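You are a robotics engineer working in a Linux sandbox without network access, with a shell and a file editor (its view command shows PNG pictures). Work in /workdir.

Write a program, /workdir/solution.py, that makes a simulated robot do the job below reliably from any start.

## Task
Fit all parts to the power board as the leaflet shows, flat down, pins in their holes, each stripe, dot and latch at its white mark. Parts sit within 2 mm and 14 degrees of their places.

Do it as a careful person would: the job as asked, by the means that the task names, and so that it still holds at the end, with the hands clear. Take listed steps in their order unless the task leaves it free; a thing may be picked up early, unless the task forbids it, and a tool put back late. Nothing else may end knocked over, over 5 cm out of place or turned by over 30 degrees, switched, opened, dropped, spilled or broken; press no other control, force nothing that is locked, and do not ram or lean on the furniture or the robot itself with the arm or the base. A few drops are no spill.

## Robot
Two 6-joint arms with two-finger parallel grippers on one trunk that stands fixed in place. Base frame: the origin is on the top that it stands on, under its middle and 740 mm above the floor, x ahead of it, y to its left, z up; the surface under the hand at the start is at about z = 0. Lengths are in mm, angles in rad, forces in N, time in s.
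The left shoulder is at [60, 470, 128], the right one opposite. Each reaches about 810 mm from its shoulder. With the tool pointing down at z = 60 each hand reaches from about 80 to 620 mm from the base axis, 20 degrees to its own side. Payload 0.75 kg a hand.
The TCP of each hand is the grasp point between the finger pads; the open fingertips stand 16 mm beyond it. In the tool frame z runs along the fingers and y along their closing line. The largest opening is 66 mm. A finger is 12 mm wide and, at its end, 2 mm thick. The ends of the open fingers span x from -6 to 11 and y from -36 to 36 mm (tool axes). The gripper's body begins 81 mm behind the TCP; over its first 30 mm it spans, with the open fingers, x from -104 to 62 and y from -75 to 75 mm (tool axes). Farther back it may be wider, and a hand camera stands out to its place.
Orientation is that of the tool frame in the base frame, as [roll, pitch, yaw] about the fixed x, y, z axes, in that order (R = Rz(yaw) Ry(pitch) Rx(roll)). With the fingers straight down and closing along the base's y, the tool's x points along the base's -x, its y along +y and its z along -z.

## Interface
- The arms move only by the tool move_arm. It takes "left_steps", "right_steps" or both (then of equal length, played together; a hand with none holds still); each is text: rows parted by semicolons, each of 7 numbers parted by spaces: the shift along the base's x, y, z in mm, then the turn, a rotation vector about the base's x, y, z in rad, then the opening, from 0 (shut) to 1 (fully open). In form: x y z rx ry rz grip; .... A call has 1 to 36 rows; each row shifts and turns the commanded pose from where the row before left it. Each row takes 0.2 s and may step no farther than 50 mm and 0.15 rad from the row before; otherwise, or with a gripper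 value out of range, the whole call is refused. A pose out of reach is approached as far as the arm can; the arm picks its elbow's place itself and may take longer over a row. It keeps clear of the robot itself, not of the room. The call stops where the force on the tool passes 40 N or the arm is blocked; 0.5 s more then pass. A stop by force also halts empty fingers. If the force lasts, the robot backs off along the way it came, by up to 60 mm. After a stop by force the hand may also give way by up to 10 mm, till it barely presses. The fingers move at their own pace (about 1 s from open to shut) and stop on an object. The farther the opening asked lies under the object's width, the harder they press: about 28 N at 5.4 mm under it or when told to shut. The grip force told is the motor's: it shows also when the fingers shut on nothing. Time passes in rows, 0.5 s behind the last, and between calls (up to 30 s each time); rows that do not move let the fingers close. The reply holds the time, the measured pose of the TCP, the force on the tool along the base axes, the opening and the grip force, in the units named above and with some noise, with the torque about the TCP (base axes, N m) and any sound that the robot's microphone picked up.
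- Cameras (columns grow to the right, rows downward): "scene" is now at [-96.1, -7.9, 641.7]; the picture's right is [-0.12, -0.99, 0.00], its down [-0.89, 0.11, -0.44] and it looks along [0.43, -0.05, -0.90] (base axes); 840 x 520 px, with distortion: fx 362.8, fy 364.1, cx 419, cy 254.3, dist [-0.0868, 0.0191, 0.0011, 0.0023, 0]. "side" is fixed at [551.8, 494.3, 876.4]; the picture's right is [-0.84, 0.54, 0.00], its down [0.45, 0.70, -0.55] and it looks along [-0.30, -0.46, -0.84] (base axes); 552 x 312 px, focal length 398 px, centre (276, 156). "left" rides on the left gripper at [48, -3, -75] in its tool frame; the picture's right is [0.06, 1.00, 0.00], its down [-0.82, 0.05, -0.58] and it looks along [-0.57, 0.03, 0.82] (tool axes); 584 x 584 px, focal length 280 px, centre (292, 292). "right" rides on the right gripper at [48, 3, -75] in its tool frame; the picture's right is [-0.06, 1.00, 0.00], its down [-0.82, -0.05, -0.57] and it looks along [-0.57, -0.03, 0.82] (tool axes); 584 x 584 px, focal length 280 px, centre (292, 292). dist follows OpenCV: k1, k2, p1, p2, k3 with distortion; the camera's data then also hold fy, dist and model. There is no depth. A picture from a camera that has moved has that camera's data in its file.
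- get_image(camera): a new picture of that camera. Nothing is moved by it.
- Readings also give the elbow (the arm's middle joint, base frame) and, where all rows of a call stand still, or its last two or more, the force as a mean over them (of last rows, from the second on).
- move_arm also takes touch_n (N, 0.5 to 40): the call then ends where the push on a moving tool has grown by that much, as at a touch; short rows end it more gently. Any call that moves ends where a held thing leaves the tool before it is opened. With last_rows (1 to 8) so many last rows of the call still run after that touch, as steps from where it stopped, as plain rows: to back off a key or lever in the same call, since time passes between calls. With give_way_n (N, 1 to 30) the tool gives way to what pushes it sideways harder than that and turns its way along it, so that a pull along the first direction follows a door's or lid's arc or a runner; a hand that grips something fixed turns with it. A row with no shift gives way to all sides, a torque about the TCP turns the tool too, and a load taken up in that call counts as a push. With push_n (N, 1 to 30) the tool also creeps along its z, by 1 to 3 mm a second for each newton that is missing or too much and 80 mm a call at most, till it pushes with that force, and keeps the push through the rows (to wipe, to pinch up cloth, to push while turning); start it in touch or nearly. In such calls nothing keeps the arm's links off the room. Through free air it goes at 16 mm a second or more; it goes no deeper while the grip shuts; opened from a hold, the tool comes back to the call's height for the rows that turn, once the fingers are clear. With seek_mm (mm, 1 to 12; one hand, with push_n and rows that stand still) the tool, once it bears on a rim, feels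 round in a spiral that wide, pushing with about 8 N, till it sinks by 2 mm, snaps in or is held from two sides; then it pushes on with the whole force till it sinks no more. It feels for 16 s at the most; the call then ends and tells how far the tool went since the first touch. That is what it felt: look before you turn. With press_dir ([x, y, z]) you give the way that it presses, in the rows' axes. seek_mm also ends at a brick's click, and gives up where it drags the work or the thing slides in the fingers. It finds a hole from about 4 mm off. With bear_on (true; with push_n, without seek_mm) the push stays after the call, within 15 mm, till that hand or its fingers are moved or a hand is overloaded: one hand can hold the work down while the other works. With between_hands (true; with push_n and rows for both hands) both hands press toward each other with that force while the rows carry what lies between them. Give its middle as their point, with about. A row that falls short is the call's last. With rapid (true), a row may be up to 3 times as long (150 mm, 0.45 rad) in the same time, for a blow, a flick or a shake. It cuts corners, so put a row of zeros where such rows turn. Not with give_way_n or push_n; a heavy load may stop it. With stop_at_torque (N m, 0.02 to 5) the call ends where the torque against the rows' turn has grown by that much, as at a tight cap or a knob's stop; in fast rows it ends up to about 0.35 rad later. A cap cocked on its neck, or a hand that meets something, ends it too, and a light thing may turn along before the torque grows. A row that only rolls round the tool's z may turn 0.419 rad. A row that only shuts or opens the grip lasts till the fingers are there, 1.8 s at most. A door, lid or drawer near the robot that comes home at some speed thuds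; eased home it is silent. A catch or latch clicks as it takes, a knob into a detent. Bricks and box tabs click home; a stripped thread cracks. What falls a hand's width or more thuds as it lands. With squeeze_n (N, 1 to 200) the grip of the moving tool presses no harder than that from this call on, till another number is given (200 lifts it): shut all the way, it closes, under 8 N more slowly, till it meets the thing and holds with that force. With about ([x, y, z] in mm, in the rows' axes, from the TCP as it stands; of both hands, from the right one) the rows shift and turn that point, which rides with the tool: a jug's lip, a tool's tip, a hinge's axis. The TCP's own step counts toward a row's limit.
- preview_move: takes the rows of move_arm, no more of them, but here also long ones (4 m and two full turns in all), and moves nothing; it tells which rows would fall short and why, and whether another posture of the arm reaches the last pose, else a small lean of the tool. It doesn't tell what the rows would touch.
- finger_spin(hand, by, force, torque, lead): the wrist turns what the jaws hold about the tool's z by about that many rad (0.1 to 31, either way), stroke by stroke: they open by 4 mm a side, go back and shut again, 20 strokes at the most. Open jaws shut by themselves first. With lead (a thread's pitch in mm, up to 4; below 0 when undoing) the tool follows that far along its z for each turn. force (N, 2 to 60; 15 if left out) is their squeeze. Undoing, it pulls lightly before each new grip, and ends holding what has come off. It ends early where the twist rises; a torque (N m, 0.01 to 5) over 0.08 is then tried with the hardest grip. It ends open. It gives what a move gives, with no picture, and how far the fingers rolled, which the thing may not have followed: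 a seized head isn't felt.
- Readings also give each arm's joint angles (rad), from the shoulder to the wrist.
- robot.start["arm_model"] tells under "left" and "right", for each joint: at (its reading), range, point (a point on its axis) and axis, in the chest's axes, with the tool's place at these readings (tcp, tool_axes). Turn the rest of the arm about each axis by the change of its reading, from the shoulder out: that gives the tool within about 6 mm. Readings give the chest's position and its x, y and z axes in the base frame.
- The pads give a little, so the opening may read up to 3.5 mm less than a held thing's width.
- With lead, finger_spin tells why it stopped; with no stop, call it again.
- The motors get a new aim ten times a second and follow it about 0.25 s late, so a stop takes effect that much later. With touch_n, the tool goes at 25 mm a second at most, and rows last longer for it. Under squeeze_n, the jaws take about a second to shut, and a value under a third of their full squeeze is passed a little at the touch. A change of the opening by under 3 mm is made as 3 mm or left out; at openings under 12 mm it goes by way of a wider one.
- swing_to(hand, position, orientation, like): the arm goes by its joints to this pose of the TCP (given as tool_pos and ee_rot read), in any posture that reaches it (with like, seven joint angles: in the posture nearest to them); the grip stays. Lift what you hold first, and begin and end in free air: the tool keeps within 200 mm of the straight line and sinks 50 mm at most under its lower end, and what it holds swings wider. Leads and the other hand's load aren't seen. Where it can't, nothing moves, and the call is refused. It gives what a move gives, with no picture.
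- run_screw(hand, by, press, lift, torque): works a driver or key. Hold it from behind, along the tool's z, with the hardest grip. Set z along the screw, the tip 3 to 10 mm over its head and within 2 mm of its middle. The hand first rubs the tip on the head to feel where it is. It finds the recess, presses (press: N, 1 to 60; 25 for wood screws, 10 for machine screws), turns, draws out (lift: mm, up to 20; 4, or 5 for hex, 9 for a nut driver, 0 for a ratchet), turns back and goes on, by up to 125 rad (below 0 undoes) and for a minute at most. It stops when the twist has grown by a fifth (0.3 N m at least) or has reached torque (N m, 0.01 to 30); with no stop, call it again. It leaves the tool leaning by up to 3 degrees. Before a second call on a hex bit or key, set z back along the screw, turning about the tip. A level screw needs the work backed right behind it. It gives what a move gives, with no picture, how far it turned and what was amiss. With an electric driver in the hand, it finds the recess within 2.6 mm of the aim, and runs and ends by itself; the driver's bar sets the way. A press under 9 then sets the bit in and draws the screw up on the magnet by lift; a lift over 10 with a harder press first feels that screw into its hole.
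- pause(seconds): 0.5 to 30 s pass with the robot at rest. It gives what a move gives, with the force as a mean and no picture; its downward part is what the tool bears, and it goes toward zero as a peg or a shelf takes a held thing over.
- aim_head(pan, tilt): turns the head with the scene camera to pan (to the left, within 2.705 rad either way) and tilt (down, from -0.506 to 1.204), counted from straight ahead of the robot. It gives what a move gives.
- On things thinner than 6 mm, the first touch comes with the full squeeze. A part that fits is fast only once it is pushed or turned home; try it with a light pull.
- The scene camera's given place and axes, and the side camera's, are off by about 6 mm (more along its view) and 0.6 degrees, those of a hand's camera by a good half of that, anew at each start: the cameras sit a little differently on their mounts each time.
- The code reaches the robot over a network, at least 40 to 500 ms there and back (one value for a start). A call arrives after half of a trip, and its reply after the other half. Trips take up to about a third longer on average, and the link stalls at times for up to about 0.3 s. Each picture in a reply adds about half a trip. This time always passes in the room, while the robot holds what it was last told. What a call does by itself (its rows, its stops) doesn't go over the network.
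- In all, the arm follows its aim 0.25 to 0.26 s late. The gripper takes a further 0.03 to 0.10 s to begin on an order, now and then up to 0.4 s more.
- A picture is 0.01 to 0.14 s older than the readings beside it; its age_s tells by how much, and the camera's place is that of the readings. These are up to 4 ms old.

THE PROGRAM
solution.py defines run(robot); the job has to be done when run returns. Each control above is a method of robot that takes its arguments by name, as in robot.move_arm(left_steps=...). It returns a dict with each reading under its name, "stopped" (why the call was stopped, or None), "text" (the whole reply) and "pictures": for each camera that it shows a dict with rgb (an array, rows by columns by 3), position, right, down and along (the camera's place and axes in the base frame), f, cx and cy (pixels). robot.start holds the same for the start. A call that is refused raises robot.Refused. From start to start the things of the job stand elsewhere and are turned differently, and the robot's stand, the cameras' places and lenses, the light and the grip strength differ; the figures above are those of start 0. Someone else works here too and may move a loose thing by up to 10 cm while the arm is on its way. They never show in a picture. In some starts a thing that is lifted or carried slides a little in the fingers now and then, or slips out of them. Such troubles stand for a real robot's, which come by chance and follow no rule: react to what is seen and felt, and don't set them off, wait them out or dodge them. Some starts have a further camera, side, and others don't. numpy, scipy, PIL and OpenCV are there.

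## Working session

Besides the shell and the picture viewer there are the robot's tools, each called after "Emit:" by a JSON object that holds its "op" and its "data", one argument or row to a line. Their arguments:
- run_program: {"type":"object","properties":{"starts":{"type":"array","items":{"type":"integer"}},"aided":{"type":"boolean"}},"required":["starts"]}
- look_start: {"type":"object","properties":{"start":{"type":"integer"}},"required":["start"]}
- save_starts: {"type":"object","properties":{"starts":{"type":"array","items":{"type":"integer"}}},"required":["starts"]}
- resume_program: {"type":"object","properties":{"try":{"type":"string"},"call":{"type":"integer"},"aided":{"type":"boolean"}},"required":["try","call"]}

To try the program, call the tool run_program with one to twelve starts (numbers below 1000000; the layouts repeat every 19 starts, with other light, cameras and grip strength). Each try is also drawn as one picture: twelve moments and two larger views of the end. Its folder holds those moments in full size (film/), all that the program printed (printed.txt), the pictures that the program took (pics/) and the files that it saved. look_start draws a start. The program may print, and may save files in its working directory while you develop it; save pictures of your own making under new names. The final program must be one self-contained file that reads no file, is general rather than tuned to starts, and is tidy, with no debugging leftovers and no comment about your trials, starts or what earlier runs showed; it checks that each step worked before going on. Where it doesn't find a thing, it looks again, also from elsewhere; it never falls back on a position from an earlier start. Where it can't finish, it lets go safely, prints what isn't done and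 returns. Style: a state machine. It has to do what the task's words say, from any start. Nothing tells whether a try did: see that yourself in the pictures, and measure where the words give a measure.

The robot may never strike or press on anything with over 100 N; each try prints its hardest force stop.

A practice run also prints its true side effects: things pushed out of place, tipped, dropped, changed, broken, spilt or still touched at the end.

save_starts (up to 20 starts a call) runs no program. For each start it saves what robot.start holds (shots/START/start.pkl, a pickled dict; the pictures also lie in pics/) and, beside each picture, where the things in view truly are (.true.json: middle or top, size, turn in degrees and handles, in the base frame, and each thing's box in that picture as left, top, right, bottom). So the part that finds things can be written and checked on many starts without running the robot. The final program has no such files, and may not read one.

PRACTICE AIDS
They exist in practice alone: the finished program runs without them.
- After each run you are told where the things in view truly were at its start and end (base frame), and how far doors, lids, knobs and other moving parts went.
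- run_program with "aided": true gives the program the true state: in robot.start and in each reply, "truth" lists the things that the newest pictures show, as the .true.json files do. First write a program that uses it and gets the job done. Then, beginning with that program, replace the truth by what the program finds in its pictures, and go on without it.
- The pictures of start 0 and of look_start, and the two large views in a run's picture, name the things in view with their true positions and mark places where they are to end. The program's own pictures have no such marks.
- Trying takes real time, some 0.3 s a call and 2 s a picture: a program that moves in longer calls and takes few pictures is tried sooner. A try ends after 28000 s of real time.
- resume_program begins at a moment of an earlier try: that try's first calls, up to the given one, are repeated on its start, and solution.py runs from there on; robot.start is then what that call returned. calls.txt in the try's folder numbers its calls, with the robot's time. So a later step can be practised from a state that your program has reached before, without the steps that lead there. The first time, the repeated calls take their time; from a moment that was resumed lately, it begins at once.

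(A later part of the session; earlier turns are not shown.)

```bash
cd /workdir; cat src/55_survey.py src/60_plan.py
```

```text
# ---------------------------------------------------------------- finding the station and the parts

def balance(views, board):
    """The gains that give the board its usual brown in one camera's views."""
    points = carry(board, np.transpose(grid(np.arange(-110, 111, 7), np.arange(-65, 66, 7), [0])))
    colours = []
    for view in views:
        pixels = view.project(points)
        x, y = pixels[view.holds(pixels)].round().astype(int).T
        colours.append(view.rgb[y, x][~finger_mask(view, 3)[y, x]])
    return BOARD_BROWN / np.median(np.vstack(colours), axis=0)


def mosaic(views, plane, half, step, measure):
    """A measure of the colours on a plane, averaged over the views by how well they show it."""
    total, weights = 0.0, 1e-3
    for view in views:
        flat, valid = view.flatten(view.rgb, plane, half, step)
        hidden, _ = view.flatten(finger_mask(view, 6).astype(np.uint8), plane, half, step)
        ray = view.pose[:3, 3] - plane[:3, 3]
        weight = (valid & (hidden == 0)) * (250 * ray[2] / (ray @ ray)) ** 4
        total, weights = total + weight * measure(flat), weights + weight
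    return (total / weights).astype(np.float32)


def find_station(views, step, angles):
    """The pose at which the two foams cover most of the pink in the views, and the share that is pink."""
    plane, half, pink = pose(p=(330, 0, FOAM_Z)), np.array([300, 460]), 0.0
    for view in views:
        votes = np.where(shows(view, 'foam', ('table', 'mat', 'paper', 'board', 'cloth')), 1, -1) * ~finger_mask(view, 3)
        flat, valid = view.flatten(votes.astype(np.float32), plane, half, step)
        pink = pink + flat * valid
    pink, best = pink.clip(-1, 1), (-np.inf, None)
    middle, size, apart = half / step, 2 * np.round(np.array(FOAM_HALF) / step).astype(int) + 1, round(FOAM_Y / step)
    for angle in angles:
        turned = cv2.warpAffine(pink, cv2.getRotationMatrix2D(middle, math.degrees(angle), 1), pink.shape[::-1])
        cover = cv2.blur(turned, size, borderType=cv2.BORDER_CONSTANT)
        _, score, _, at = cv2.minMaxLoc(cover[2 * apart:] + cover[:-2 * apart])
        if score > best[0]:
            shift = (np.add(at, (0, apart)) - middle) * step - (FOAM_X, 0)
            best = score, plane @ pose(rz(angle)) @ pose(p=(*shift, -FOAM_Z))
    return best[1], best[0] / 4 + 0.5


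# The slits that the left and the right foam have for pins, each by its middle and its extent.
SLITS = {
    1: [(-85, 54, 0, 8), (0, 54, 22.5, 0), (85, 56.5, 26, 0), (85, 49.5, 11, 0), (-85, 0, 22.5, 0), (-5, 0, 0, 13),
        (5, 0, 0, 13), (85, 0, 0, 10), (-83, -49, 10, 0), (-7, -54, 0, 10), (7, -54, 0, 10), (73, -54, 0, 20),
        (97, -54, 0, 15)],
    -1: [(-85, 54, 0, 6), (0, 54, 0, 5), (87.5, 54, 0, 26), (80.5, 54, 0, 11), (-85, 0, 5, 0), (0, 0, 5, 0),
         (-85, -54, 0, 12), (0, -54, 0, 5), (85, -54, 0, 18)],
}


def find_slits(views, station, side):
    """The slits of one foam, laid over the dark lines in the views, as blocks with their x along them."""
    plane, step = station @ pose(p=(FOAM_X, side * FOAM_Y, FOAM_Z)), 0.5
    dark = mosaic(views, plane, FOAM_HALF, step, lambda flat: (1 - flat / (cv2.medianBlur(flat, 21) + 1.0))[..., 0].clip(0))
    dark = cv2.GaussianBlur(dark, (0, 0), 1.5)
    points = np.array([(x + t * dx, y + t * dy, 0) for x, y, dx, dy in SLITS[side] for t in np.linspace(-0.5, 0.5, 7)])
    best = pose()
    for reach in (8, 1.5, 0.4):
        x, y, angle = grid(*[np.linspace(-reach, reach, 17)] * 3)
        trials = best @ pose(rz(angle / 300), np.c_[x, y, 0 * x])
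        pixels = ((carry(trials, points)[..., :2] + FOAM_HALF) / step).astype(np.float32)
        best = trials[cv2.remap(dark, pixels, None, cv2.INTER_CUBIC).sum(1).argmax()]
    note('slits', best[:2, 3], '%.2f' % np.degrees(yaw_of(best)), '%.2f' % cv2.remap(dark, pixels, None, cv2.INTER_CUBIC).mean(1).max()) #D
    return [Block(plane @ best @ pose(rz(math.atan2(dy, dx)), (x, y, 0)), ((dx + dy) / 2 + 1.2, 1.2, 4))
            for x, y, dx, dy in SLITS[side]]


@functools.cache
def likelihood_of(shape):
    """How often a kind of part shows each tone."""
    shares = np.bincount(shape.paint, shape.areas) / shape.areas.sum()
    return sum(share * likelihood(colour) for share, colour in zip(shares, shape.colours))


# The kinds in the order in which they are sought, the large and the striking first; the last four look alike.
KINDS = ['large transformer', 'relay', 'backlight connector', 'small transformer', 'bulk capacitor', 'line choke',
         'heat sink', 'film capacitor', 'output connector', 'mains connector', 'drum choke', 'small capacitor']
ALIKE = KINDS[-4:]


def identify(views, shape, centre, slack, floor, rng, guesses=(), rivals=True):
    """The part that lies near centre: of this kind, unless one that looks alike fits better."""
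    best = locate(views, shape, centre, slack, floor, rng, guesses)
    if rivals and shape.kind in ALIKE and best.quality > 1:
        for rival in [shapes()[kind] for kind in ALIKE if kind != shape.kind]:
            fit = locate(views, rival, carry(best.pose, shape.middle), 3, floor, rng)
            if fit.score > best.score:
                shape, best = rival, fit
    return Part(shape, best.pose, best.quality, best.sharpness)


def cloth_round(part, views):
    """The points beside a part that some views show as cloth, and none as anything else."""
    steps = np.arange(-39, 40, 3)
    points = part.middle + np.transpose(grid(steps, steps, np.arange(-15, 16, 3)))
    local, votes = carry(inv(part.pose), points), 0
    for view in views:
        pixels, eye = view.project(points), carry(inv(part.pose), view.pose[:3, 3])
        x, y = pixels.clip(0, view.size - 1).round().astype(int).T
        cloth = cv2.medianBlur(np.uint8(shows(view, 'cloth', PALETTE)), 5)
        plain = view.holds(pixels) & ~finger_mask(view, 3)[y, x] & np.isinf(part.shape.blocker.entries(local, eye - local))
        votes = votes + plain * np.where(cv2.dilate(cloth, np.ones((5, 5), np.uint8))[y, x], 1, -9)
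    return points[(votes > 1) & (points[:, 2] > 0)]


def views_of(views, point, radius, count=4):
    """The views that show this point best, each from another side."""
    ranked, rim = [], point + radius * np.r_[np.eye(3), -np.eye(3)]
    for view in views:
        pixels, ray = view.project(rim), view.pose[:3, 3] - point
        if view.holds(pixels).all() and ray[2] > 0.45 * norm(ray):
            x, y = pixels.astype(int).T
            if finger_mask(view, 3)[y, x].sum() < 2:
                ranked.append((norm(ray), view))
    chosen = []
    while ranked and len(chosen) < count:
        sides = np.array([unit(view.pose[:3, 3] - point) for view in chosen] + [-EZ])
        costs = [distance * (1 + (sides @ unit(view.pose[:3, 3] - point)).max().clip(0) ** 8)
                 for distance, view in ranked]
        chosen.append(ranked.pop(int(np.argmin(costs)))[1])
    return chosen


class Chart:
    """The tones that some views show just above the floors of the work area."""
    STEP, HEIGHT = 2.0, 6.0
    RAILS = Blocker([box(x0, x1, y0, y1, MAT_Z - BOARD_Z, 0, 'aluminium') for x0, x1, y0, y1 in (
        (-134, 134, 75, 89), (-134, 134, -89, -75), (120, 134, -75, 75), (-134, -120, -75, 75))])  # round the board

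    def __init__(self, room, views):
        self.room, self.views = room, views
        x, y = np.meshgrid(np.arange(-32, 580, self.STEP), np.arange(-540, 500, self.STEP))
        self.points = np.stack([x, y, 0 * x], -1)
        self.points[..., 2] = room.floor_at(self.points) + self.HEIGHT
        self.free = np.min([block.distance(self.points) for block in room.fixtures()], axis=0) > 1
        self.layers, on_board = [], carry(inv(room.board), self.points.reshape(-1, 3))
        for view in views:
            pixels = view.project(self.points).astype(np.float32)
            open_ = cv2.remap((~finger_mask(view, 4)).astype(np.uint8), pixels, None, cv2.INTER_NEAREST)
            rays, eye = view.pose[:3, 3] - self.points, carry(inv(room.board), view.pose[:3, 3])
            open_ *= np.isinf(self.RAILS.entries(eye, on_board - eye)).reshape(open_.shape)
            weight = open_ * self.free * ((rays[..., 2] / lengths(rays) - 0.45).clip(0) * 300 / lengths(rays))
            rgb = cv2.remap(cv2.GaussianBlur(view.rgb, (0, 0), 0.6), pixels, None, cv2.INTER_LINEAR) * view.gain
            seen = rgb[weight > 0]
            other = 0.6 * tone_shares(seen) + 0.2 * tone_shares(seen[::3, None] * [[0.8], [0.62]]) + 0.2 * backdrop()
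            self.layers.append((tone_bins(seen), other + 4e-6, weight > 0, weight[weight > 0].astype(np.float32)))

    def spots(self, shape, known):
        """The places outside the known blocks that look most like this kind of part, the best first."""
        votes, weights = np.zeros(self.free.shape, np.float32), np.full(self.free.shape, 0.1, np.float32)
        for bins, other, where, weight in self.layers:
            votes[where] += weight * (np.log((likelihood_of(shape)[bins] + 2e-6) / other[bins]).clip(-2, 4) + 2)
            weights[where] += weight
        votes *= clearance(known, self.points[..., None, :]) > 3
        votes = cv2.GaussianBlur(votes / weights, (0, 0), 0.3 * shape.radius / self.STEP)
        reach = round((shape.radius + 10) / self.STEP)
        ring = cv2.circle(np.zeros((2 * reach + 1,) * 2, np.uint8), (reach, reach), reach, 1)
        votes -= 0.3 * cv2.dilate(votes, ring)
        peaks = (votes == cv2.dilate(votes, np.ones((11, 11), np.uint8))) & (votes > 0.3)
        return self.points[peaks][np.argsort(-votes[peaks])]

    def find(self, shape, count, known, rng):
        """As many as count parts of this kind outside the known blocks, and others that were met on the way."""
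        found = []
        for rank, spot in enumerate(self.spots(shape, known)[:count + 7]):
            views, centre = views_of(self.views, spot, shape.radius), spot + (np.median(shape.size) / 2 - self.HEIGHT) * EZ
            least = 3.1 if rank < count + 2 else 2.2
            if views and sum(part.shape is shape and part.quality > least for part in found) < count:
                part = identify(views, shape, centre, 8, self.room.floor_round(spot), rng)
                if (part.quality + (part.sharpness > 2.4) > max(part.shape.poor - 0.7, 0.8 if part.shape is shape else 2)
                        and views_of(views, part.middle, shape.radius / 2) and clearance(known, part.middle[None]) > 2):
                    found.append(part)
        kept = []
        for part in sorted(found, key=lambda part: -part.quality):
            if all(norm(part.middle - other.middle) > shape.radius for other in kept):
                kept.append(part)
        return [part for part in kept if part.shape is shape][:count] + [p for p in kept if p.shape is not shape]


# ---------------------------------------------------------------- planning grips and rests

HOVER = 40.0  # how far from its goal the hand begins to go down
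PICK_ROOM, BOARD_ROOM = 11.0, 7.0  # how much wider than a part the fingers open


def shortfall(value, wanted, scale, least):
    """A cost that grows as a value falls under what is wanted, and is endless under the least."""
    return np.where(value < least, np.inf, ((wanted - value).clip(0) / scale) ** 2)


def crowding(gaps, may_brush=False):
    """The cost of the hand's passing things so closely."""
    return shortfall(gaps, 4.5, 2.0, np.where(may_brush, -2.5, 1.2)) + 8 * (gaps < 1.2) + 3 * (1.2 - gaps).clip(0)


def grips_on(shape, frames, leans, asides, depths, slants=np.eye(3)):
    """Poses of the tool in the part's frame, and costs for how little of the part their pads cover.

    The fingers close along the frames' y, lean about it, and end so far beside and beyond the part's middle."""
    leaning, tips = ry(leans) @ DOWN, np.c_[asides, 0 * asides, depths]
    faces = np.sqrt(shape.size ** 2 @ frames ** 2) / 2 - 3
    faces[shape.round & (abs(frames[:, 2, 1]) < 0.5), 0] = 0
    dots = np.transpose(grid((-1, 0, 1), [0], np.linspace(-1, 1, 15))) * faces[:, None] @ leaning - tips[:, None]
    inside, back = 5.5 - abs(dots[..., 0]), -dots[..., 2]
    costs = (shortfall(np.minimum(inside, back).max(1), 3.5, 1.5, 1.5) + shortfall((back * (inside > 0)).max(1), 6, 3, 2)
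             + (depths / 10) ** 2 + (asides / 6) ** 2)
    R = frames @ leaning @ slants
    across = R[:, :, 1] @ (shape.hull - shape.middle).T
    tips += np.outer((across.max(1) + across.min(1)) / 2, EY) - (FINGER_X, 0, FINGER_TIP)
    return pose(R, shape.middle + np.einsum('nij,nj->ni', R, tips)), costs


def square_grips(shape, spin):
    """The grips that take a part squarely by two opposite sides: poses, costs and room."""
    leans = np.radians([10, 20, 30, 38, 44, 50, 60, 75, 90, 105, 120, 130, 136, 142, 150, 165])
    spins, leans, depths = grid(spin + np.arange(0, 6.2, np.pi / (4 if shape.round else 2)),
                                [0, *leans, *-leans, np.pi], (-7, -5, -3, -1.5, 0, 1.5, 3.5))
    grips, costs = grips_on(shape, rz(spins), leans, 0 * depths, depths)
    return grips[costs < np.inf], costs[costs < np.inf], np.full(np.isfinite(costs).sum(), PICK_ROOM)


def makeshift_grips(part, rng, count):
    """Grips at random for a part that lies awkwardly: aslant, off its middle, narrow or by its ends."""
    shape, by_ends = part.shape, rng.random(count) < 0.3
    spins = rng.uniform(0, 2 * np.pi, count) if shape.round else rng.integers(0, 4, count) * np.pi / 2
    frames, leans = rz(spins) @ rx(by_ends * rng.choice([-0.5, 0.5], count) * np.pi), rng.uniform(-np.pi, np.pi, count)
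    some = (frames @ ry(leans))[:, :, 2] @ part.pose[2, :3] > 0.55
    count = some.sum()
    slants = rng.normal(0, 0.2, (count, 3)) * (1, 0, 1) * rng.random((count, 1)) ** 0.5
    asides = rng.normal(0, shape.radius / 5, count)
    grips, costs = grips_on(shape, frames[some], leans[some], asides, rng.uniform(-0.6 * shape.radius, 4, count),
                            Rotation.from_rotvec(slants).as_matrix())
    rooms = rng.uniform(5, PICK_ROOM, count)
    costs += 1 + by_ends[some] + (lengths(slants) / 0.22) ** 2 + ((PICK_ROOM - rooms) / 4) ** 2
    return grips[costs < np.inf], costs[costs < np.inf], rooms[costs < np.inf]


def width_in(shape, grips):
    """The part's width between the fingers."""
    return np.ptp(grips[..., :3, 1] @ shape.hull.T, axis=-1)


@dataclass
class Step:
    """An arm takes the part with this grip and opening, and brings it to the pose end."""
    arm: Arm
    grip: np.ndarray
    opening: float
    end: np.ndarray
    final: bool
    cost: float


class Planner:
    """Finds the cheapest chain of grips and rests that brings a part to its place.

    The stops are poses of the part: where it is, its place, and rests. The cost of having an arm at a stop
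    with a grip is guessed at first, and checked against the room once a chain would use it."""
    REST, UNCHECKED = 3.0, 0.25

    def __init__(self, room, arms, part, place, holder=None, makeshift=None):
        """With a holder, the part is in that arm's hand; makeshift grips are tried for the first step."""
        self.room, self.arms, self.part, self.shape, self.holder = room, arms, part, part.shape, holder
        self.blocks, self.goals = room.blocks(part), range(1, 2 + self.shape.two_way)
        level = holder.tool[:3, :2].T @ part.pose[:3, :3] if holder else [np.cross(EZ, part.pose[2, :3])]
        x, y, _ = min(level, key=lambda axis: abs(axis[2]))
        self.spin = math.atan2(y, x) if self.shape.round else 0.0
        square = square_grips(self.shape, self.spin)
        if holder:
            once = [inv(part.pose) @ holder.tool], [0], [PICK_ROOM]
        else:
            once = self.best_of(*makeshift) if makeshift else [column[:0] for column in square]
        self.begin(*(np.concatenate(columns) for columns in zip(square, once)))
        self.again = np.r_[square[1], np.full(len(once[1]), np.inf)].astype(np.float32)
        self.add(room.board @ place.pose @ pose(rz((np.array(self.goals) - 1) * np.pi)), BOARD_Z,
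                 shortfall(-self.grips[:, 2, 2], 1, 1, 0.84) ** 0.5 * 30)

    def begin(self, grips, costs, rooms):
        self.grips, self.first, self.rooms, self.widths = grips, costs, rooms, width_in(self.shape, grips)
        self.stops, self.checked = self.part.pose[None], set()
        self.given = np.arange(len(grips)) >= len(grips) - bool(self.holder)
        self.costs = self.guess(self.stops, np.where(rooms + self.widths < FULL_OPENING, 0, np.inf)[None])

    def best_of(self, grips, costs, rooms):
        self.begin(grips, costs, rooms)
        for a in range(len(self.arms)):
            self.check(0, a)
        best = np.unique(np.argsort(self.costs[0] + costs)[:, :60])
        return grips[best], costs[best], rooms[best]

    def hand(self, some, room):
        points, radii, spread = hand_balls()
        return points + spread * (self.widths[some] + room)[:, None, None], radii

    def guess(self, stops, bare):
        """The costs at these stops, given those that don't depend on the arm."""
        bare = bare + shortfall(-stops[:, 2, :3] @ self.grips[:, :3, 2].T, 1, 0.4, 0.55) + self.UNCHECKED
        stop, grip = np.nonzero(bare < np.inf)
        costs = np.full((len(stops), len(self.arms), len(self.grips)), np.inf, np.float32)
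        for first in range(0, len(stop), 10000):
            s, g = stop[first:first + 10000], grip[first:first + 10000]
            for a, arm in enumerate(self.arms):
                costs[s, a, g] = bare[s, g] + arm.strain(arm.joints_for(stops[s] @ self.grips[g]))
        return costs

    def add(self, stops, floors, extra=0.0):
        points, radii = self.hand(slice(None), BOARD_ROOM)
        points = carry(self.grips, points)
        ups, which = np.unique((stops[:, 2] - np.outer(floors, [0, 0, 0, 1])).round(3), axis=0, return_inverse=True)
        bare = np.array([crowding((points @ up[:3] + up[3] - radii).min(1), self.given) for up in ups])[which]
        self.stops, self.costs = np.r_[self.stops, stops], np.r_[self.costs, self.guess(stops, bare + extra)]

    def check(self, stop, a):
        arm, feasible = self.arms[a], np.flatnonzero(self.costs[stop, a] < np.inf)
        floor = self.room.floor_at(carry(self.stops[stop], self.shape.middle)) if stop else -100
        for some in np.split(feasible, range(300, len(feasible), 300)) if len(feasible) else ():
            tools = self.stops[stop] @ self.grips[some]
            points, radii = self.hand(some, BOARD_ROOM if stop in self.goals else self.rooms[some])
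            points, out = carry(tools, points), way_out(tools)
            gaps = np.min([clearance(self.blocks, points, radii), arm.limb_clearance(self.blocks, arm.joints_for(tools)),
                           clearance(self.blocks, points + 15 * out[:, None], radii)], axis=0)
            extra = (crowding(gaps, self.given[some] | (not stop)) - self.UNCHECKED
                     - crowding((points[..., 2] - radii).min(1) - floor).clip(0, 10))
            if not stop:
                extra += 2 * np.sqrt(self.room.pinched(tools, self.widths[some] + self.rooms[some]))
            for failure in self.room.failures:
                extra += 3 * np.exp(-(((tools - failure) / (0.4, 0.4, 0.4, 10)) ** 2).sum((1, 2)))
            self.costs[stop, a, some] += extra + 0.3 * arm.strain(arm.joints_for(moved(tools, HOVER * out)))
        self.checked.add((stop, a))

    def free_round(self, points):
        """How much room the part would have at these points of the floor."""
        things = self.room.fixtures() + [part.block for part in self.room.parts if part is not self.part]
        return np.min([block.distance(points + 6 * EZ) for block in things], axis=0) - self.shape.radius

    def spots(self, xs, ys, count):
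        """Places of the station that are level, clear of other things and apart from each other."""
        points = carry(self.room.station, np.transpose(grid(xs, ys, [0])))
        points[:, 2] = self.room.floor_at(points)
        ring = (self.shape.radius + 2) * rz(np.arange(8) * np.pi / 4)[:, :, 0]
        level = (self.room.floor_at(points[:, None] + ring) == points[:, 2:]).all(1) & (points[:, 2] < BOARD_Z)
        for slit in self.room.slits:
            level &= slit.distance(points) > self.shape.radius
        free = self.free_round(points)
        merit = np.where(level & (free > 9), free.clip(0, 45) - 0.15 * lengths(points - self.room.board[:3, 3]), -np.inf)
        chosen = []
        while len(chosen) < count and merit.max() > -np.inf:
            chosen.append(points[merit.argmax()])
            merit[lengths(points - chosen[-1]) < 45] = -np.inf
        return chosen

    def add_rests(self, spots, downs, extra=0.0):
        """Adds the part's poses at these spots, with each of these directions of its own down."""
        stops, floors, middle = [], [], self.shape.middle
        for spot, down in itertools.product(spots, downs):
            R = rz(np.arange(12) * np.pi / 6) @ turn_onto(down, -EZ)
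            stops += list(pose(R, spot + ((self.shape.hull - middle) @ down).max() * EZ - R @ middle))
            floors += [spot[2]] * len(R)
        if stops:
            self.add(np.array(stops), floors, extra)

    def add_slits(self):
        """Adds the poses in which the part stands on the foam with its pins in slits."""
        pins, stops, slack = np.insert(PINS[self.shape.kind], 2, 0, axis=1), [], []
        for slit, angle in itertools.product(self.room.slits, (0, np.pi)):
            T = slit.pose @ pose(rz(angle)) @ pose(p=-pins[0] * EY)
            sunk = np.min([other.distance(carry(T, pins)) for other in self.room.slits], axis=0) < -0.6
            if sunk.all() and self.free_round(T[:3, 3]) > 0:
                stops.append(T)
                slack.append(slit.half[0] + pins[0, 0])
        pins_hidden = unit(carry(self.grips, self.arms[0].mount[:3, 3]) - self.shape.middle)[:, 2] > 0.45
        if stops:
            self.add(np.array(stops), np.full(len(stops), FOAM_Z),
                     shortfall(np.array(slack), 3.5, 3, 0)[:, None] + 6 * (pins_hidden & self.shape.blank))

    def chain(self):
        """The cost of the cheapest chain by what is known, and its stops, arms and grips."""
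        rests, upright = self.costs[self.goals.stop:], self.stops[self.goals.stop:, 2, 2] > 0.9
        onward, from_rests = [self.costs[self.goals].min(0)], []
        for count in range(4 if len(rests) else 0):
            from_rests.append((rests + (onward[-1] + self.again)).min((1, 2)) + self.REST)
            from_rests[-1][upright & (not self.part.spun) if count else ~upright] = np.inf
            onward.append((rests + from_rests[-1][:, None, None]).min(0))
        taking = self.costs[0] + self.first
        if self.holder:
            taking[:] = np.inf
            taking[self.arms.index(self.holder), -1] = 0
        totals = taking + onward
        totals[:2 if not self.part.spun else 0 if self.part.read else 1] = np.inf
        count, a, g = np.unravel_index(totals.argmin(), totals.shape)
        links = [(0, a, g)]
        for left in reversed(range(count)):
            stop = self.goals.stop + (rests[:, a, g] + from_rests[left]).argmin()
            links.append((stop, a, g))
            a, g = np.unravel_index((self.costs[stop] + onward[left] + self.again).argmin(), taking.shape)
            links.append((stop, a, g))
        return totals.min(), links + [(1 + self.costs[self.goals, a, g].argmin(), a, g)]

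    def solve(self):
        while True:
            cost, links = self.chain()
            unchecked = {link[:2] for link in links[bool(self.holder):]} - self.checked
            if cost == np.inf or not unchecked:
                return cost, links
            for stop, a in unchecked:
                self.check(stop, a)

    def first_step(self):
        """The first step of the cheapest chain; its cost is endless if there is none."""
        cost, links = self.solve()
        foam = [spot for side in (-1, 1) for spot in
                self.spots(FOAM_X + np.arange(-100, 101, 10), side * FOAM_Y + np.arange(-60, 61, 10), 6)]
        near = self.spots(np.arange(-200, -90, 10), np.arange(-150, 151, 10), 4)
        if cost > self.REST + 0.5:
            if self.shape.stands:
                self.add_rests(foam + near, [-EZ])
            else:
                self.add_slits()
            cost, links = self.solve()
        if cost > 2 * self.REST + 3:
            for down in (EX, -EX, EY, -EY, EZ):
                steady = any(down @ side > 0.5 for side in self.shape.sides)
                self.add_rests(near + foam[::3], [rz(self.spin) @ down], 0 if steady else 0.7)
            cost, links = self.solve()
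        self.links = links #D
        stop, a, g = links[1]
        return Step(self.arms[a], self.grips[g], self.widths[g] + self.rooms[g], self.stops[stop], stop in self.goals, cost)


def plan(room, arms, part, place, rng):
    """The first step for a part that lies loose."""
    step = Planner(room, arms, part, place).first_step()
    for bearable, count in ((11, 30000), (24, 150000)):
        if step.cost > bearable:
            other = Planner(room, arms, part, place, makeshift=makeshift_grips(part, rng, count)).first_step()
            step = min(step, other, key=lambda step: step.cost)
    return step
```

```bash
cd /workdir; cat src/20_board.py src/45_room.py
```

```text
# ---------------------------------------------------------------- the board

BOARD_Z = 24.0
BOARD_HALF = np.array([120.0, 75.0])


@dataclass(frozen=True)
class Place:
    """A footprint: the part's kind, its middle on the board and its turn in degrees."""
    label: str
    kind: str
    at: tuple
    angle: float = 0.0

    @property
    def pose(self):
        return pose(rz(math.radians(self.angle)), (*self.at, 0))


PLACES = [
    Place('CN1', 'mains connector', (-100, -52)),
    Place('CN2', 'output connector', (103, 32), -90),
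    Place('CN3', 'backlight connector', (103, -32), -90),
    Place('L2', 'drum choke', (26, -50)),
    Place('K1', 'relay', (-60, 6)),
    Place('L1', 'line choke', (-99, 40)),
    Place('CX1', 'film capacitor', (-99, -8)),
    Place('CX2', 'film capacitor', (-60, 52)),
    Place('T1', 'large transformer', (26, -2)),
    Place('T2', 'small transformer', (-58, -46)),
    Place('C2', 'small capacitor', (69, 51)),
    Place('C3', 'small capacitor', (69, 17)),
    Place('C4', 'small capacitor', (69, -17), 180),
    Place('C5', 'small capacitor', (69, -51), 180),
    Place('C1', 'bulk capacitor', (-16, 40), 90),
    Place('D1', 'heat sink', (28, 52)),
    Place('Q1', 'heat sink', (-16, -16)),
]


def row_of(count, pitch, y=0.0):
    return [((k - (count - 1) / 2) * pitch, y) for k in range(count)]


PINS = {
    'mains connector': row_of(2, 8),
    'output connector': row_of(4, 6),
    'backlight connector': row_of(3, 6),
    'drum choke': row_of(2, 6),
    'relay': [(-3, 5), (7, 5), (-7, 0), (7, -5)],
    'line choke': row_of(2, 13, 5) + row_of(2, 13, -5),
    'film capacitor': row_of(2, 22.5),
    'large transformer': row_of(4, 5, 12) + row_of(2, 20, -12),
    'small transformer': row_of(3, 5, 7) + row_of(2, 10, -7),
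    'small capacitor': row_of(2, 5),
    'bulk capacitor': row_of(2, 10),
    'heat sink': row_of(2, 26, 1) + row_of(3, 5.45, -6),
}
FRAMES = {
    'mains connector': (18, 12), 'output connector': (28, 12), 'backlight connector': (22, 12),
    'relay': (21, 18), 'line choke': (24, 19), 'film capacitor': (28, 13),
    'large transformer': (34, 32), 'small transformer': (22, 22), 'heat sink': (36, 20),
}
RINGS = {'drum choke': 8.5, 'small capacitor': 8.5, 'bulk capacitor': 14.5}
TABS = {'mains connector': (-3, 6, 3, 9.5), 'output connector': (-3, 6, 3, 9.5),
        'backlight connector': (-3, 6, 3, 9.5), 'relay': (-13.5, -6, -10.5, 6)}
DOTS = {'large transformer': (-8, -18.2), 'small transformer': (-5, -13.2)}


def corners_of(x0, y0, x1, y1):
    return [(x0, y0), (x1, y0), (x1, y1), (x0, y1)]


class Print:
    """The white print of the board, drawn from its list of places, and its match to pictures."""
    HALF = BOARD_HALF + 12

    def __init__(self):
        step = 0.1
        sheet = np.full([2 * round(h / step) + 1 for h in self.HALF[::-1]], 200, np.uint8)
        keys, self.letters = [], [(x, -69, 0) for x in range(-36, 29, 8)]

        def fill(T, outline, value):
            points = (carry(T, np.c_[outline, np.zeros(len(outline))])[:, :2] + self.HALF) / step
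            cv2.fillPoly(sheet, [np.round(points * 16).astype(np.int32)], value, cv2.LINE_8, 4)

        def disc(centre, radius, start=0.0, end=2 * np.pi):
            angles = np.linspace(start, end, 60)
            return np.add(centre, radius * np.c_[np.cos(angles), np.sin(angles)])

        fill(pose(), corners_of(*-BOARD_HALF, *BOARD_HALF), 50)
        for place in PLACES:
            T, kind, spots = place.pose, place.kind, list(PINS[place.kind])
            if kind in FRAMES:
                half = np.array(FRAMES[kind]) / 2
                fill(T, corners_of(*(-half - 0.3), *(half + 0.3)), 250)
                fill(T, corners_of(*(-half + 0.4), *(half - 0.4)), 50)
                spots += corners_of(*-half, *half)
            else:
                fill(T, disc((0, 0), RINGS[kind] + 0.3), 250)
                fill(T, disc((0, 0), RINGS[kind] - 0.4), 50)
                if kind != 'drum choke':
                    fill(T, disc((0, 0), RINGS[kind], np.pi / 2, 1.5 * np.pi), 250)
                    spots += [(0, RINGS[kind]), (0, -RINGS[kind])]
            if kind in TABS:
                fill(T, corners_of(*TABS[kind]), 250)
            if kind in DOTS:
                fill(T, disc(DOTS[kind], 1.6), 250)
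            for pin in PINS[kind]:
                fill(T, disc(pin, 1.8), 200)
                fill(T, disc(pin, 0.9), 15)
            keys += list(carry(T, np.c_[spots, np.zeros(len(spots))]))
            below = abs(T[1, :2]) @ FRAMES[kind] / 2 if kind in FRAMES else RINGS[kind]
            self.letters.append(T[:3, 3] + (1.5, -below - 4.0, 0))
        self.keys = np.array(keys)
        self.middles = np.array([place.pose[:3, 3] for place in PLACES])
        sheet = sheet.astype(np.float32)
        self.sheets = {n * step: cv2.GaussianBlur(sheet, (0, 0), 2.5 + 0.35 * n)[::n, ::n].copy()
                       for n in (5, 10, 30)}

    def learn(self, views, board):
        """Adds the lettering, as these views show it, to the marks: it stays in sight as the board fills."""
        blue = mosaic(views, board, self.HALF, 0.5, lambda flat: flat[..., 2])
        brown, white = np.percentile(blue[40:-40, 40:-40], (50, 99))
        for key in self.letters:
            x, y = np.round((key[:2] + self.HALF) / 0.5).astype(int)
            window = np.s_[y - 7:y + 7, x - 13:x + 14]
            self.sheets[0.5][window] = 50 + 200 * (blue[window] - brown) / (white - brown)
        self.keys, self.letters = np.vstack([self.keys, *self.letters]), []

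    @staticmethod
    def whiteness(rgb):
        """0 on the board's brown, 1 on all that is white, grey or blue."""
        rgb = cv2.GaussianBlur(rgb.astype(np.float32), (0, 0), 0.6) + 6
        return np.clip((rgb[..., 2] / rgb[..., 0] - 0.4) / 0.4, 0, 1)

    def search(self, view, guess, reach, angles, scales=(1.0,)):
        """The best fit of the whole print near a guess: its score, pose and apparent scale."""
        step, best = 3.0, (-1.0, guess, 1.0)
        sheet, image = self.sheets[step], self.whiteness(view.rgb)
        for angle, scale in itertools.product(angles, scales):
            plane = guess @ pose(rz(angle))
            flat, valid = view.flatten(image, plane, (self.HALF + reach) * scale, step * scale / 2)
            flat[~valid] = 0.5
            scores = cv2.matchTemplate(cv2.pyrDown(flat), sheet, cv2.TM_CCOEFF_NORMED)
            _, score, _, at = cv2.minMaxLoc(scores)
            if score > best[0]:
                shift = (np.array(at) * step - reach) * scale
                best = (score, plane @ pose(p=(*shift, 0)), scale)
        return best

    def marks(self, view, board, coarse, reach):
        """Points of the print and the pixels where they show, sought within reach of their guess."""
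        step, radius, keys = (1.0, 17, self.middles) if coarse else (0.5, 9, self.keys)
        blue = view.rgb[..., 2].astype(np.float32)
        if coarse:
            blue = cv2.GaussianBlur(blue, (0, 0), 0.8)
        slack = math.ceil(reach / step)
        flat, valid = view.flatten(blue, board, self.HALF + slack * step, step)
        points, found = [], []
        for key in keys:
            x, y = np.round((key[:2] + self.HALF) / step).astype(int) - radius
            side = 2 * radius + 1
            window = np.s_[y:y + side + 2 * slack, x:x + side + 2 * slack]
            if not valid[y + slack:y + slack + side, x + slack:x + slack + side].all():
                continue
            scores = cv2.matchTemplate(flat[window], self.sheets[step][y:y + side, x:x + side],
                                       cv2.TM_CCOEFF_NORMED)
            _, score, _, (i, j) = cv2.minMaxLoc(scores)
            if score < (0.5 if coarse else 0.75) or not (0 < i < 2 * slack and 0 < j < 2 * slack):
                continue
            peak = [0.5 * (a - c) / min(a - 2 * b + c, -1e-6)
                    for a, b, c in (scores[j, i - 1:i + 2], scores[j - 1:j + 2, i])]
            points.append(key)
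            found.append(key + [*((np.array([i, j]) + peak - slack) * step), 0])
        if not points:
            return np.zeros((0, 3)), np.zeros((0, 2))
        return np.array(points), view.project(carry(board, found))

    def register(self, view, board, doubt):
        """Moves the view's camera, within its doubt (mm, rad), so that the print fits the picture.

        Gives the points of the print that fit and their pixels."""
        prior = view.pose
        stages = [(True, 9), (True, 4)] * (doubt[0] > 4) + [(False, 3)] + [(False, 1.5)]
        x = np.zeros(6)
        for coarse, reach in stages:
            points, pixels = self.marks(view, board, coarse, reach)
            if len(points) < 4:
                view.pose = prior
                return points[:0], pixels[:0]
            world, noise = carry(board, points), 1.5 if coarse else 0.3

            def misses(x):
                return view.project(world, prior @ small(x)) - pixels

            x = least_squares(lambda x: np.r_[misses(x).ravel() / noise, x / np.repeat(doubt, 3)], x,
                              loss='soft_l1', x_scale=np.repeat([1, 0.005], 3), ftol=1e-4).x
            view.pose = prior @ small(x)
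        good = np.linalg.norm(misses(x), axis=1) < 1.0
        return points[good], pixels[good]

    def track(self, view, board, near, reach):
        """The board's pose, slid so that its print fits the view near this point, and how many marks fit."""
        points, pixels = self.marks(view, board, False, reach)
        if len(points) < 3:
            return board, 0
        points = carry(board, points)
        misses, levers = (view.ground(pixels, BOARD_Z) - points)[:, :2], np.cross(EZ, points - near)[:, :2]
        A = np.concatenate([np.broadcast_to(np.eye(2), (len(points), 2, 2)), levers[..., None]], 2)
        weights, x = 1 / (0.2 ** 2 + (0.004 * lengths(levers)) ** 2), np.r_[np.median(misses, axis=0), 0]
        for width in (1.5, 0.8, 0.5, 0.4):
            trust = weights / (1 + (lengths(A @ x - misses) / width) ** 2) ** 2
            x = np.linalg.solve(np.einsum('n,nki,nkj->ij', trust, A, A) + np.diag([1, 1, 1e4]),
                                np.einsum('n,nki,nk->i', trust, A, misses))
        slide = pose(rz(x[2]), near + (*x[:2], 0)) @ pose(p=-near)
        return slide @ board, int((lengths(A @ x - misses) < 0.6).sum())


# ---------------------------------------------------------------- what is in the way

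MAT_Z, FOAM_Z = 8.0, 14.0
MAT_HALF, FOAM_HALF, FOAM_X, FOAM_Y = (150.0, 320.0), (119.0, 81.0), -5.0, 235.0
LEAFLET = pose(ry(math.radians(30)), (168.5, 0, 0))  # on the station, with its x into the sheet
AMPLE = 15.0  # a clearance that is as good as any


@dataclass
class Block:
    """A box or, if round, a drum about its z axis."""
    pose: np.ndarray
    half: np.ndarray
    round: bool = False

    def __post_init__(self):
        self.half = np.array(self.half, float)
        self.span = abs(self.pose[:3, :3]) @ self.half

    def distance(self, points):
        """How far the points are outside; negative inside."""
        local = abs((points - self.pose[:3, 3]) @ self.pose[:3, :3])
        if self.round:
            local[..., 0], local[..., 1] = np.hypot(local[..., 0], local[..., 1]), 0
        local -= self.half
        return lengths(local.clip(0)) + local.max(-1).clip(None, 0)


def slab(frame, half, top, at=(0, 0), is_round=False):
    """A block that reaches from far under the table up to top."""
    return Block(pose(rz(yaw_of(frame)), (*carry(frame, (*at, 0))[:2], top - 1000)), (*half, 1000), is_round)


def clearance(blocks, points, radii=0.0):
    """The least gap between the blocks and each set of balls, up to AMPLE."""
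    flat = points.reshape(-1, 3)
    radii = np.broadcast_to(radii, points.shape[:-1]).ravel()
    low, high = (np.ascontiguousarray(flat.T + sign * (radii + AMPLE)) for sign in (-1, 1))
    gaps = np.full(len(flat), AMPLE)
    for block in blocks:
        near = np.flatnonzero(low[2] < block.pose[2, 3] + block.span[2])
        for axis in (0, 1):
            middle, span = block.pose[axis, 3], block.span[axis]
            near = near[(low[axis, near] < middle + span) & (high[axis, near] > middle - span)]
        if len(near):
            gaps[near] = np.minimum(gaps[near], block.distance(flat[near]) - radii[near])
    return gaps.reshape(points.shape[:-1]).min(-1)


@functools.cache
def hand_balls():
    """Balls that cover the shut hand and its margin: places, radii and how each moves as it opens."""
    balls = []
    for sign, back in itertools.product((-1, 1), (0, 3, 7, 11, 16, 22, 29, 37, 46, 56, 66, 76, 87)):
        half = min(5.5 + 0.33 * back, 25)
        balls += [(FINGER_X + x, sign * y, FINGER_TIP - back, 0.05 * back, sign / 2)
                  for x in np.linspace(-half, half, 3 if back < 10 else 4) for y in (0.07 * back, 2 + 0.28 * back)]
    rail = [*zip(*grid((-25, -8, 10, 27), np.linspace(-76, 76, 11), [-71])),
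            *zip(*grid((-25, 27), np.linspace(-76, 76, 7), [-105]))]
    camera = zip(*grid((38, 60), (-10, 10), (-70, -95)))
    housing = [(x, y, z) for x, z in ((-45, -100), (-62, -97), (-75, -91), (-87, -86), (-97, -102), (-106, -117),
                                      (-85, -130)) for y in (-23, -8, 8, 23)]
    balls += [(*point, 4, 0) for point in (*rail, *camera, *housing)]
    balls += [(0, 0, z, 42, 0) for z in (-130, -165, -200, -235)]
    balls = np.array(balls, float)
    return balls[:, :3], balls[:, 3], balls[:, 4:] * EY


@dataclass(eq=False)
class Part:
    shape: Shape
    pose: np.ndarray
    quality: float = 0.0  # of the fit that gave its pose
    sharpness: float = 0.0
    named: bool = False  # whether a close look has borne out its kind
    read: bool = False  # whether its way round was read from above
    spun: bool = True  # whether its turn about its own axis is known
    troubles: int = 0  # how many setbacks came while it was worked on
    place: Place = None  # once it is fitted

    @property
    def middle(self):
        return carry(self.pose, self.shape.middle)

    @property
    def block(self):
        if self.quality < 2 and not self.named:
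            return Block(pose(p=self.middle), (self.shape.radius, self.shape.radius, self.shape.radius), True)
        low, high = self.shape.hull.min(0), self.shape.hull.max(0)
        return Block(self.pose @ pose(p=(low + high) / 2), (high - low) / 2, self.shape.round)


class Room:
    """The work station, the board and the parts, as far as they are known."""

    def __init__(self, station, board):
        self.station, self.board, self.parts, self.slits = station, board, [], []
        self.bench = station  # where the station's mat lay at first, among the things that are fixed
        self.failures = []  # the tool's poses at which a step went wrong
        self.cloth = np.zeros((0, 3))  # points of the rag beside the part that is to be taken

    def shift_board(self, board):
        self.board = board
        for part in self.parts:
            if part.place:
                part.pose = board @ part.place.pose

    def shift_station(self, station):
        """The mat takes along what lies on it."""
        slide = station @ inv(self.station)
        for part in self.parts:
            if self.floor_at(part.middle) > 0:
                part.pose = slide @ part.pose
        self.station, self.board = station, slide @ self.board

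    def hidden(self, part, ups):
        """How much the other parts hide this one from each of these directions, from 0 to about 1."""
        others = [other.block for other in self.parts if other is not part]
        return (1 - clearance(others, part.middle + ups[:, None] * np.arange(10, 65, 6)[:, None]) / 8).clip(0) ** 2

    def pinched(self, tools, openings, margin=2.0):
        """How many points of the rag the fingers would sweep up as they shut at each of these poses."""
        x, y, z = np.moveaxis(carry(inv(tools), self.cloth) - (FINGER_X, 0, FINGER_TIP), -1, 0)
        inside = (abs(x) < 5.5 - 0.33 * z + margin) & (abs(y) < np.asarray(openings)[..., None] / 2 + margin)
        return (inside & (-25 < z) & (z < margin)).sum(-1)

    def floors(self):
        """The table, the mat, the two foams and the board in its holder."""
        return [slab(pose(), (2000, 2000), 0), slab(self.station, MAT_HALF, MAT_Z),
                *(slab(self.station, FOAM_HALF, FOAM_Z, (FOAM_X, y)) for y in (-FOAM_Y, FOAM_Y)),
                slab(self.board, BOARD_HALF + 14, BOARD_Z)]

    def floor_at(self, points):
        below = np.asarray(points) * [1, 1, 0] - 20 * EZ
        return np.max([(floor.pose[2, 3] + floor.half[2]) * (floor.distance(below) < 0)
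                       for floor in self.floors()], axis=0)

    def floor_round(self, point):
        """The lowest floor that a part near this point may rest on."""
        return float(self.floor_at(point + 8 * rz(np.arange(8) * np.pi / 4)[:, :, 0]).min())

    def fixtures(self):
        """The leaflets, the wall, the rag, the board's clamps, the camera's pole and the arms' feet."""
        return [Block(self.bench @ LEAFLET @ pose(p=(200, 0, 0)), (200, 2000, 2000)),
                slab(self.bench, (2000, 200), 900, (0, -765)),
                slab(self.bench, (150, 120), 45, (0, 510)),
                *(slab(self.board, (7, 7), BOARD_Z + 5, at) for at in corners_of(*-BOARD_HALF, *BOARD_HALF)),
                Block(pose(), (42, 42, 2000), True), slab(pose(), (56, 56), 25, is_round=True),
                *(slab(pose(p=shoulder(side)), (110, 110), 170, is_round=True) for side in SIDES.values())]

    def blocks(self, *without):
        return self.floors() + self.fixtures() + [part.block for part in self.parts if part not in without]
```

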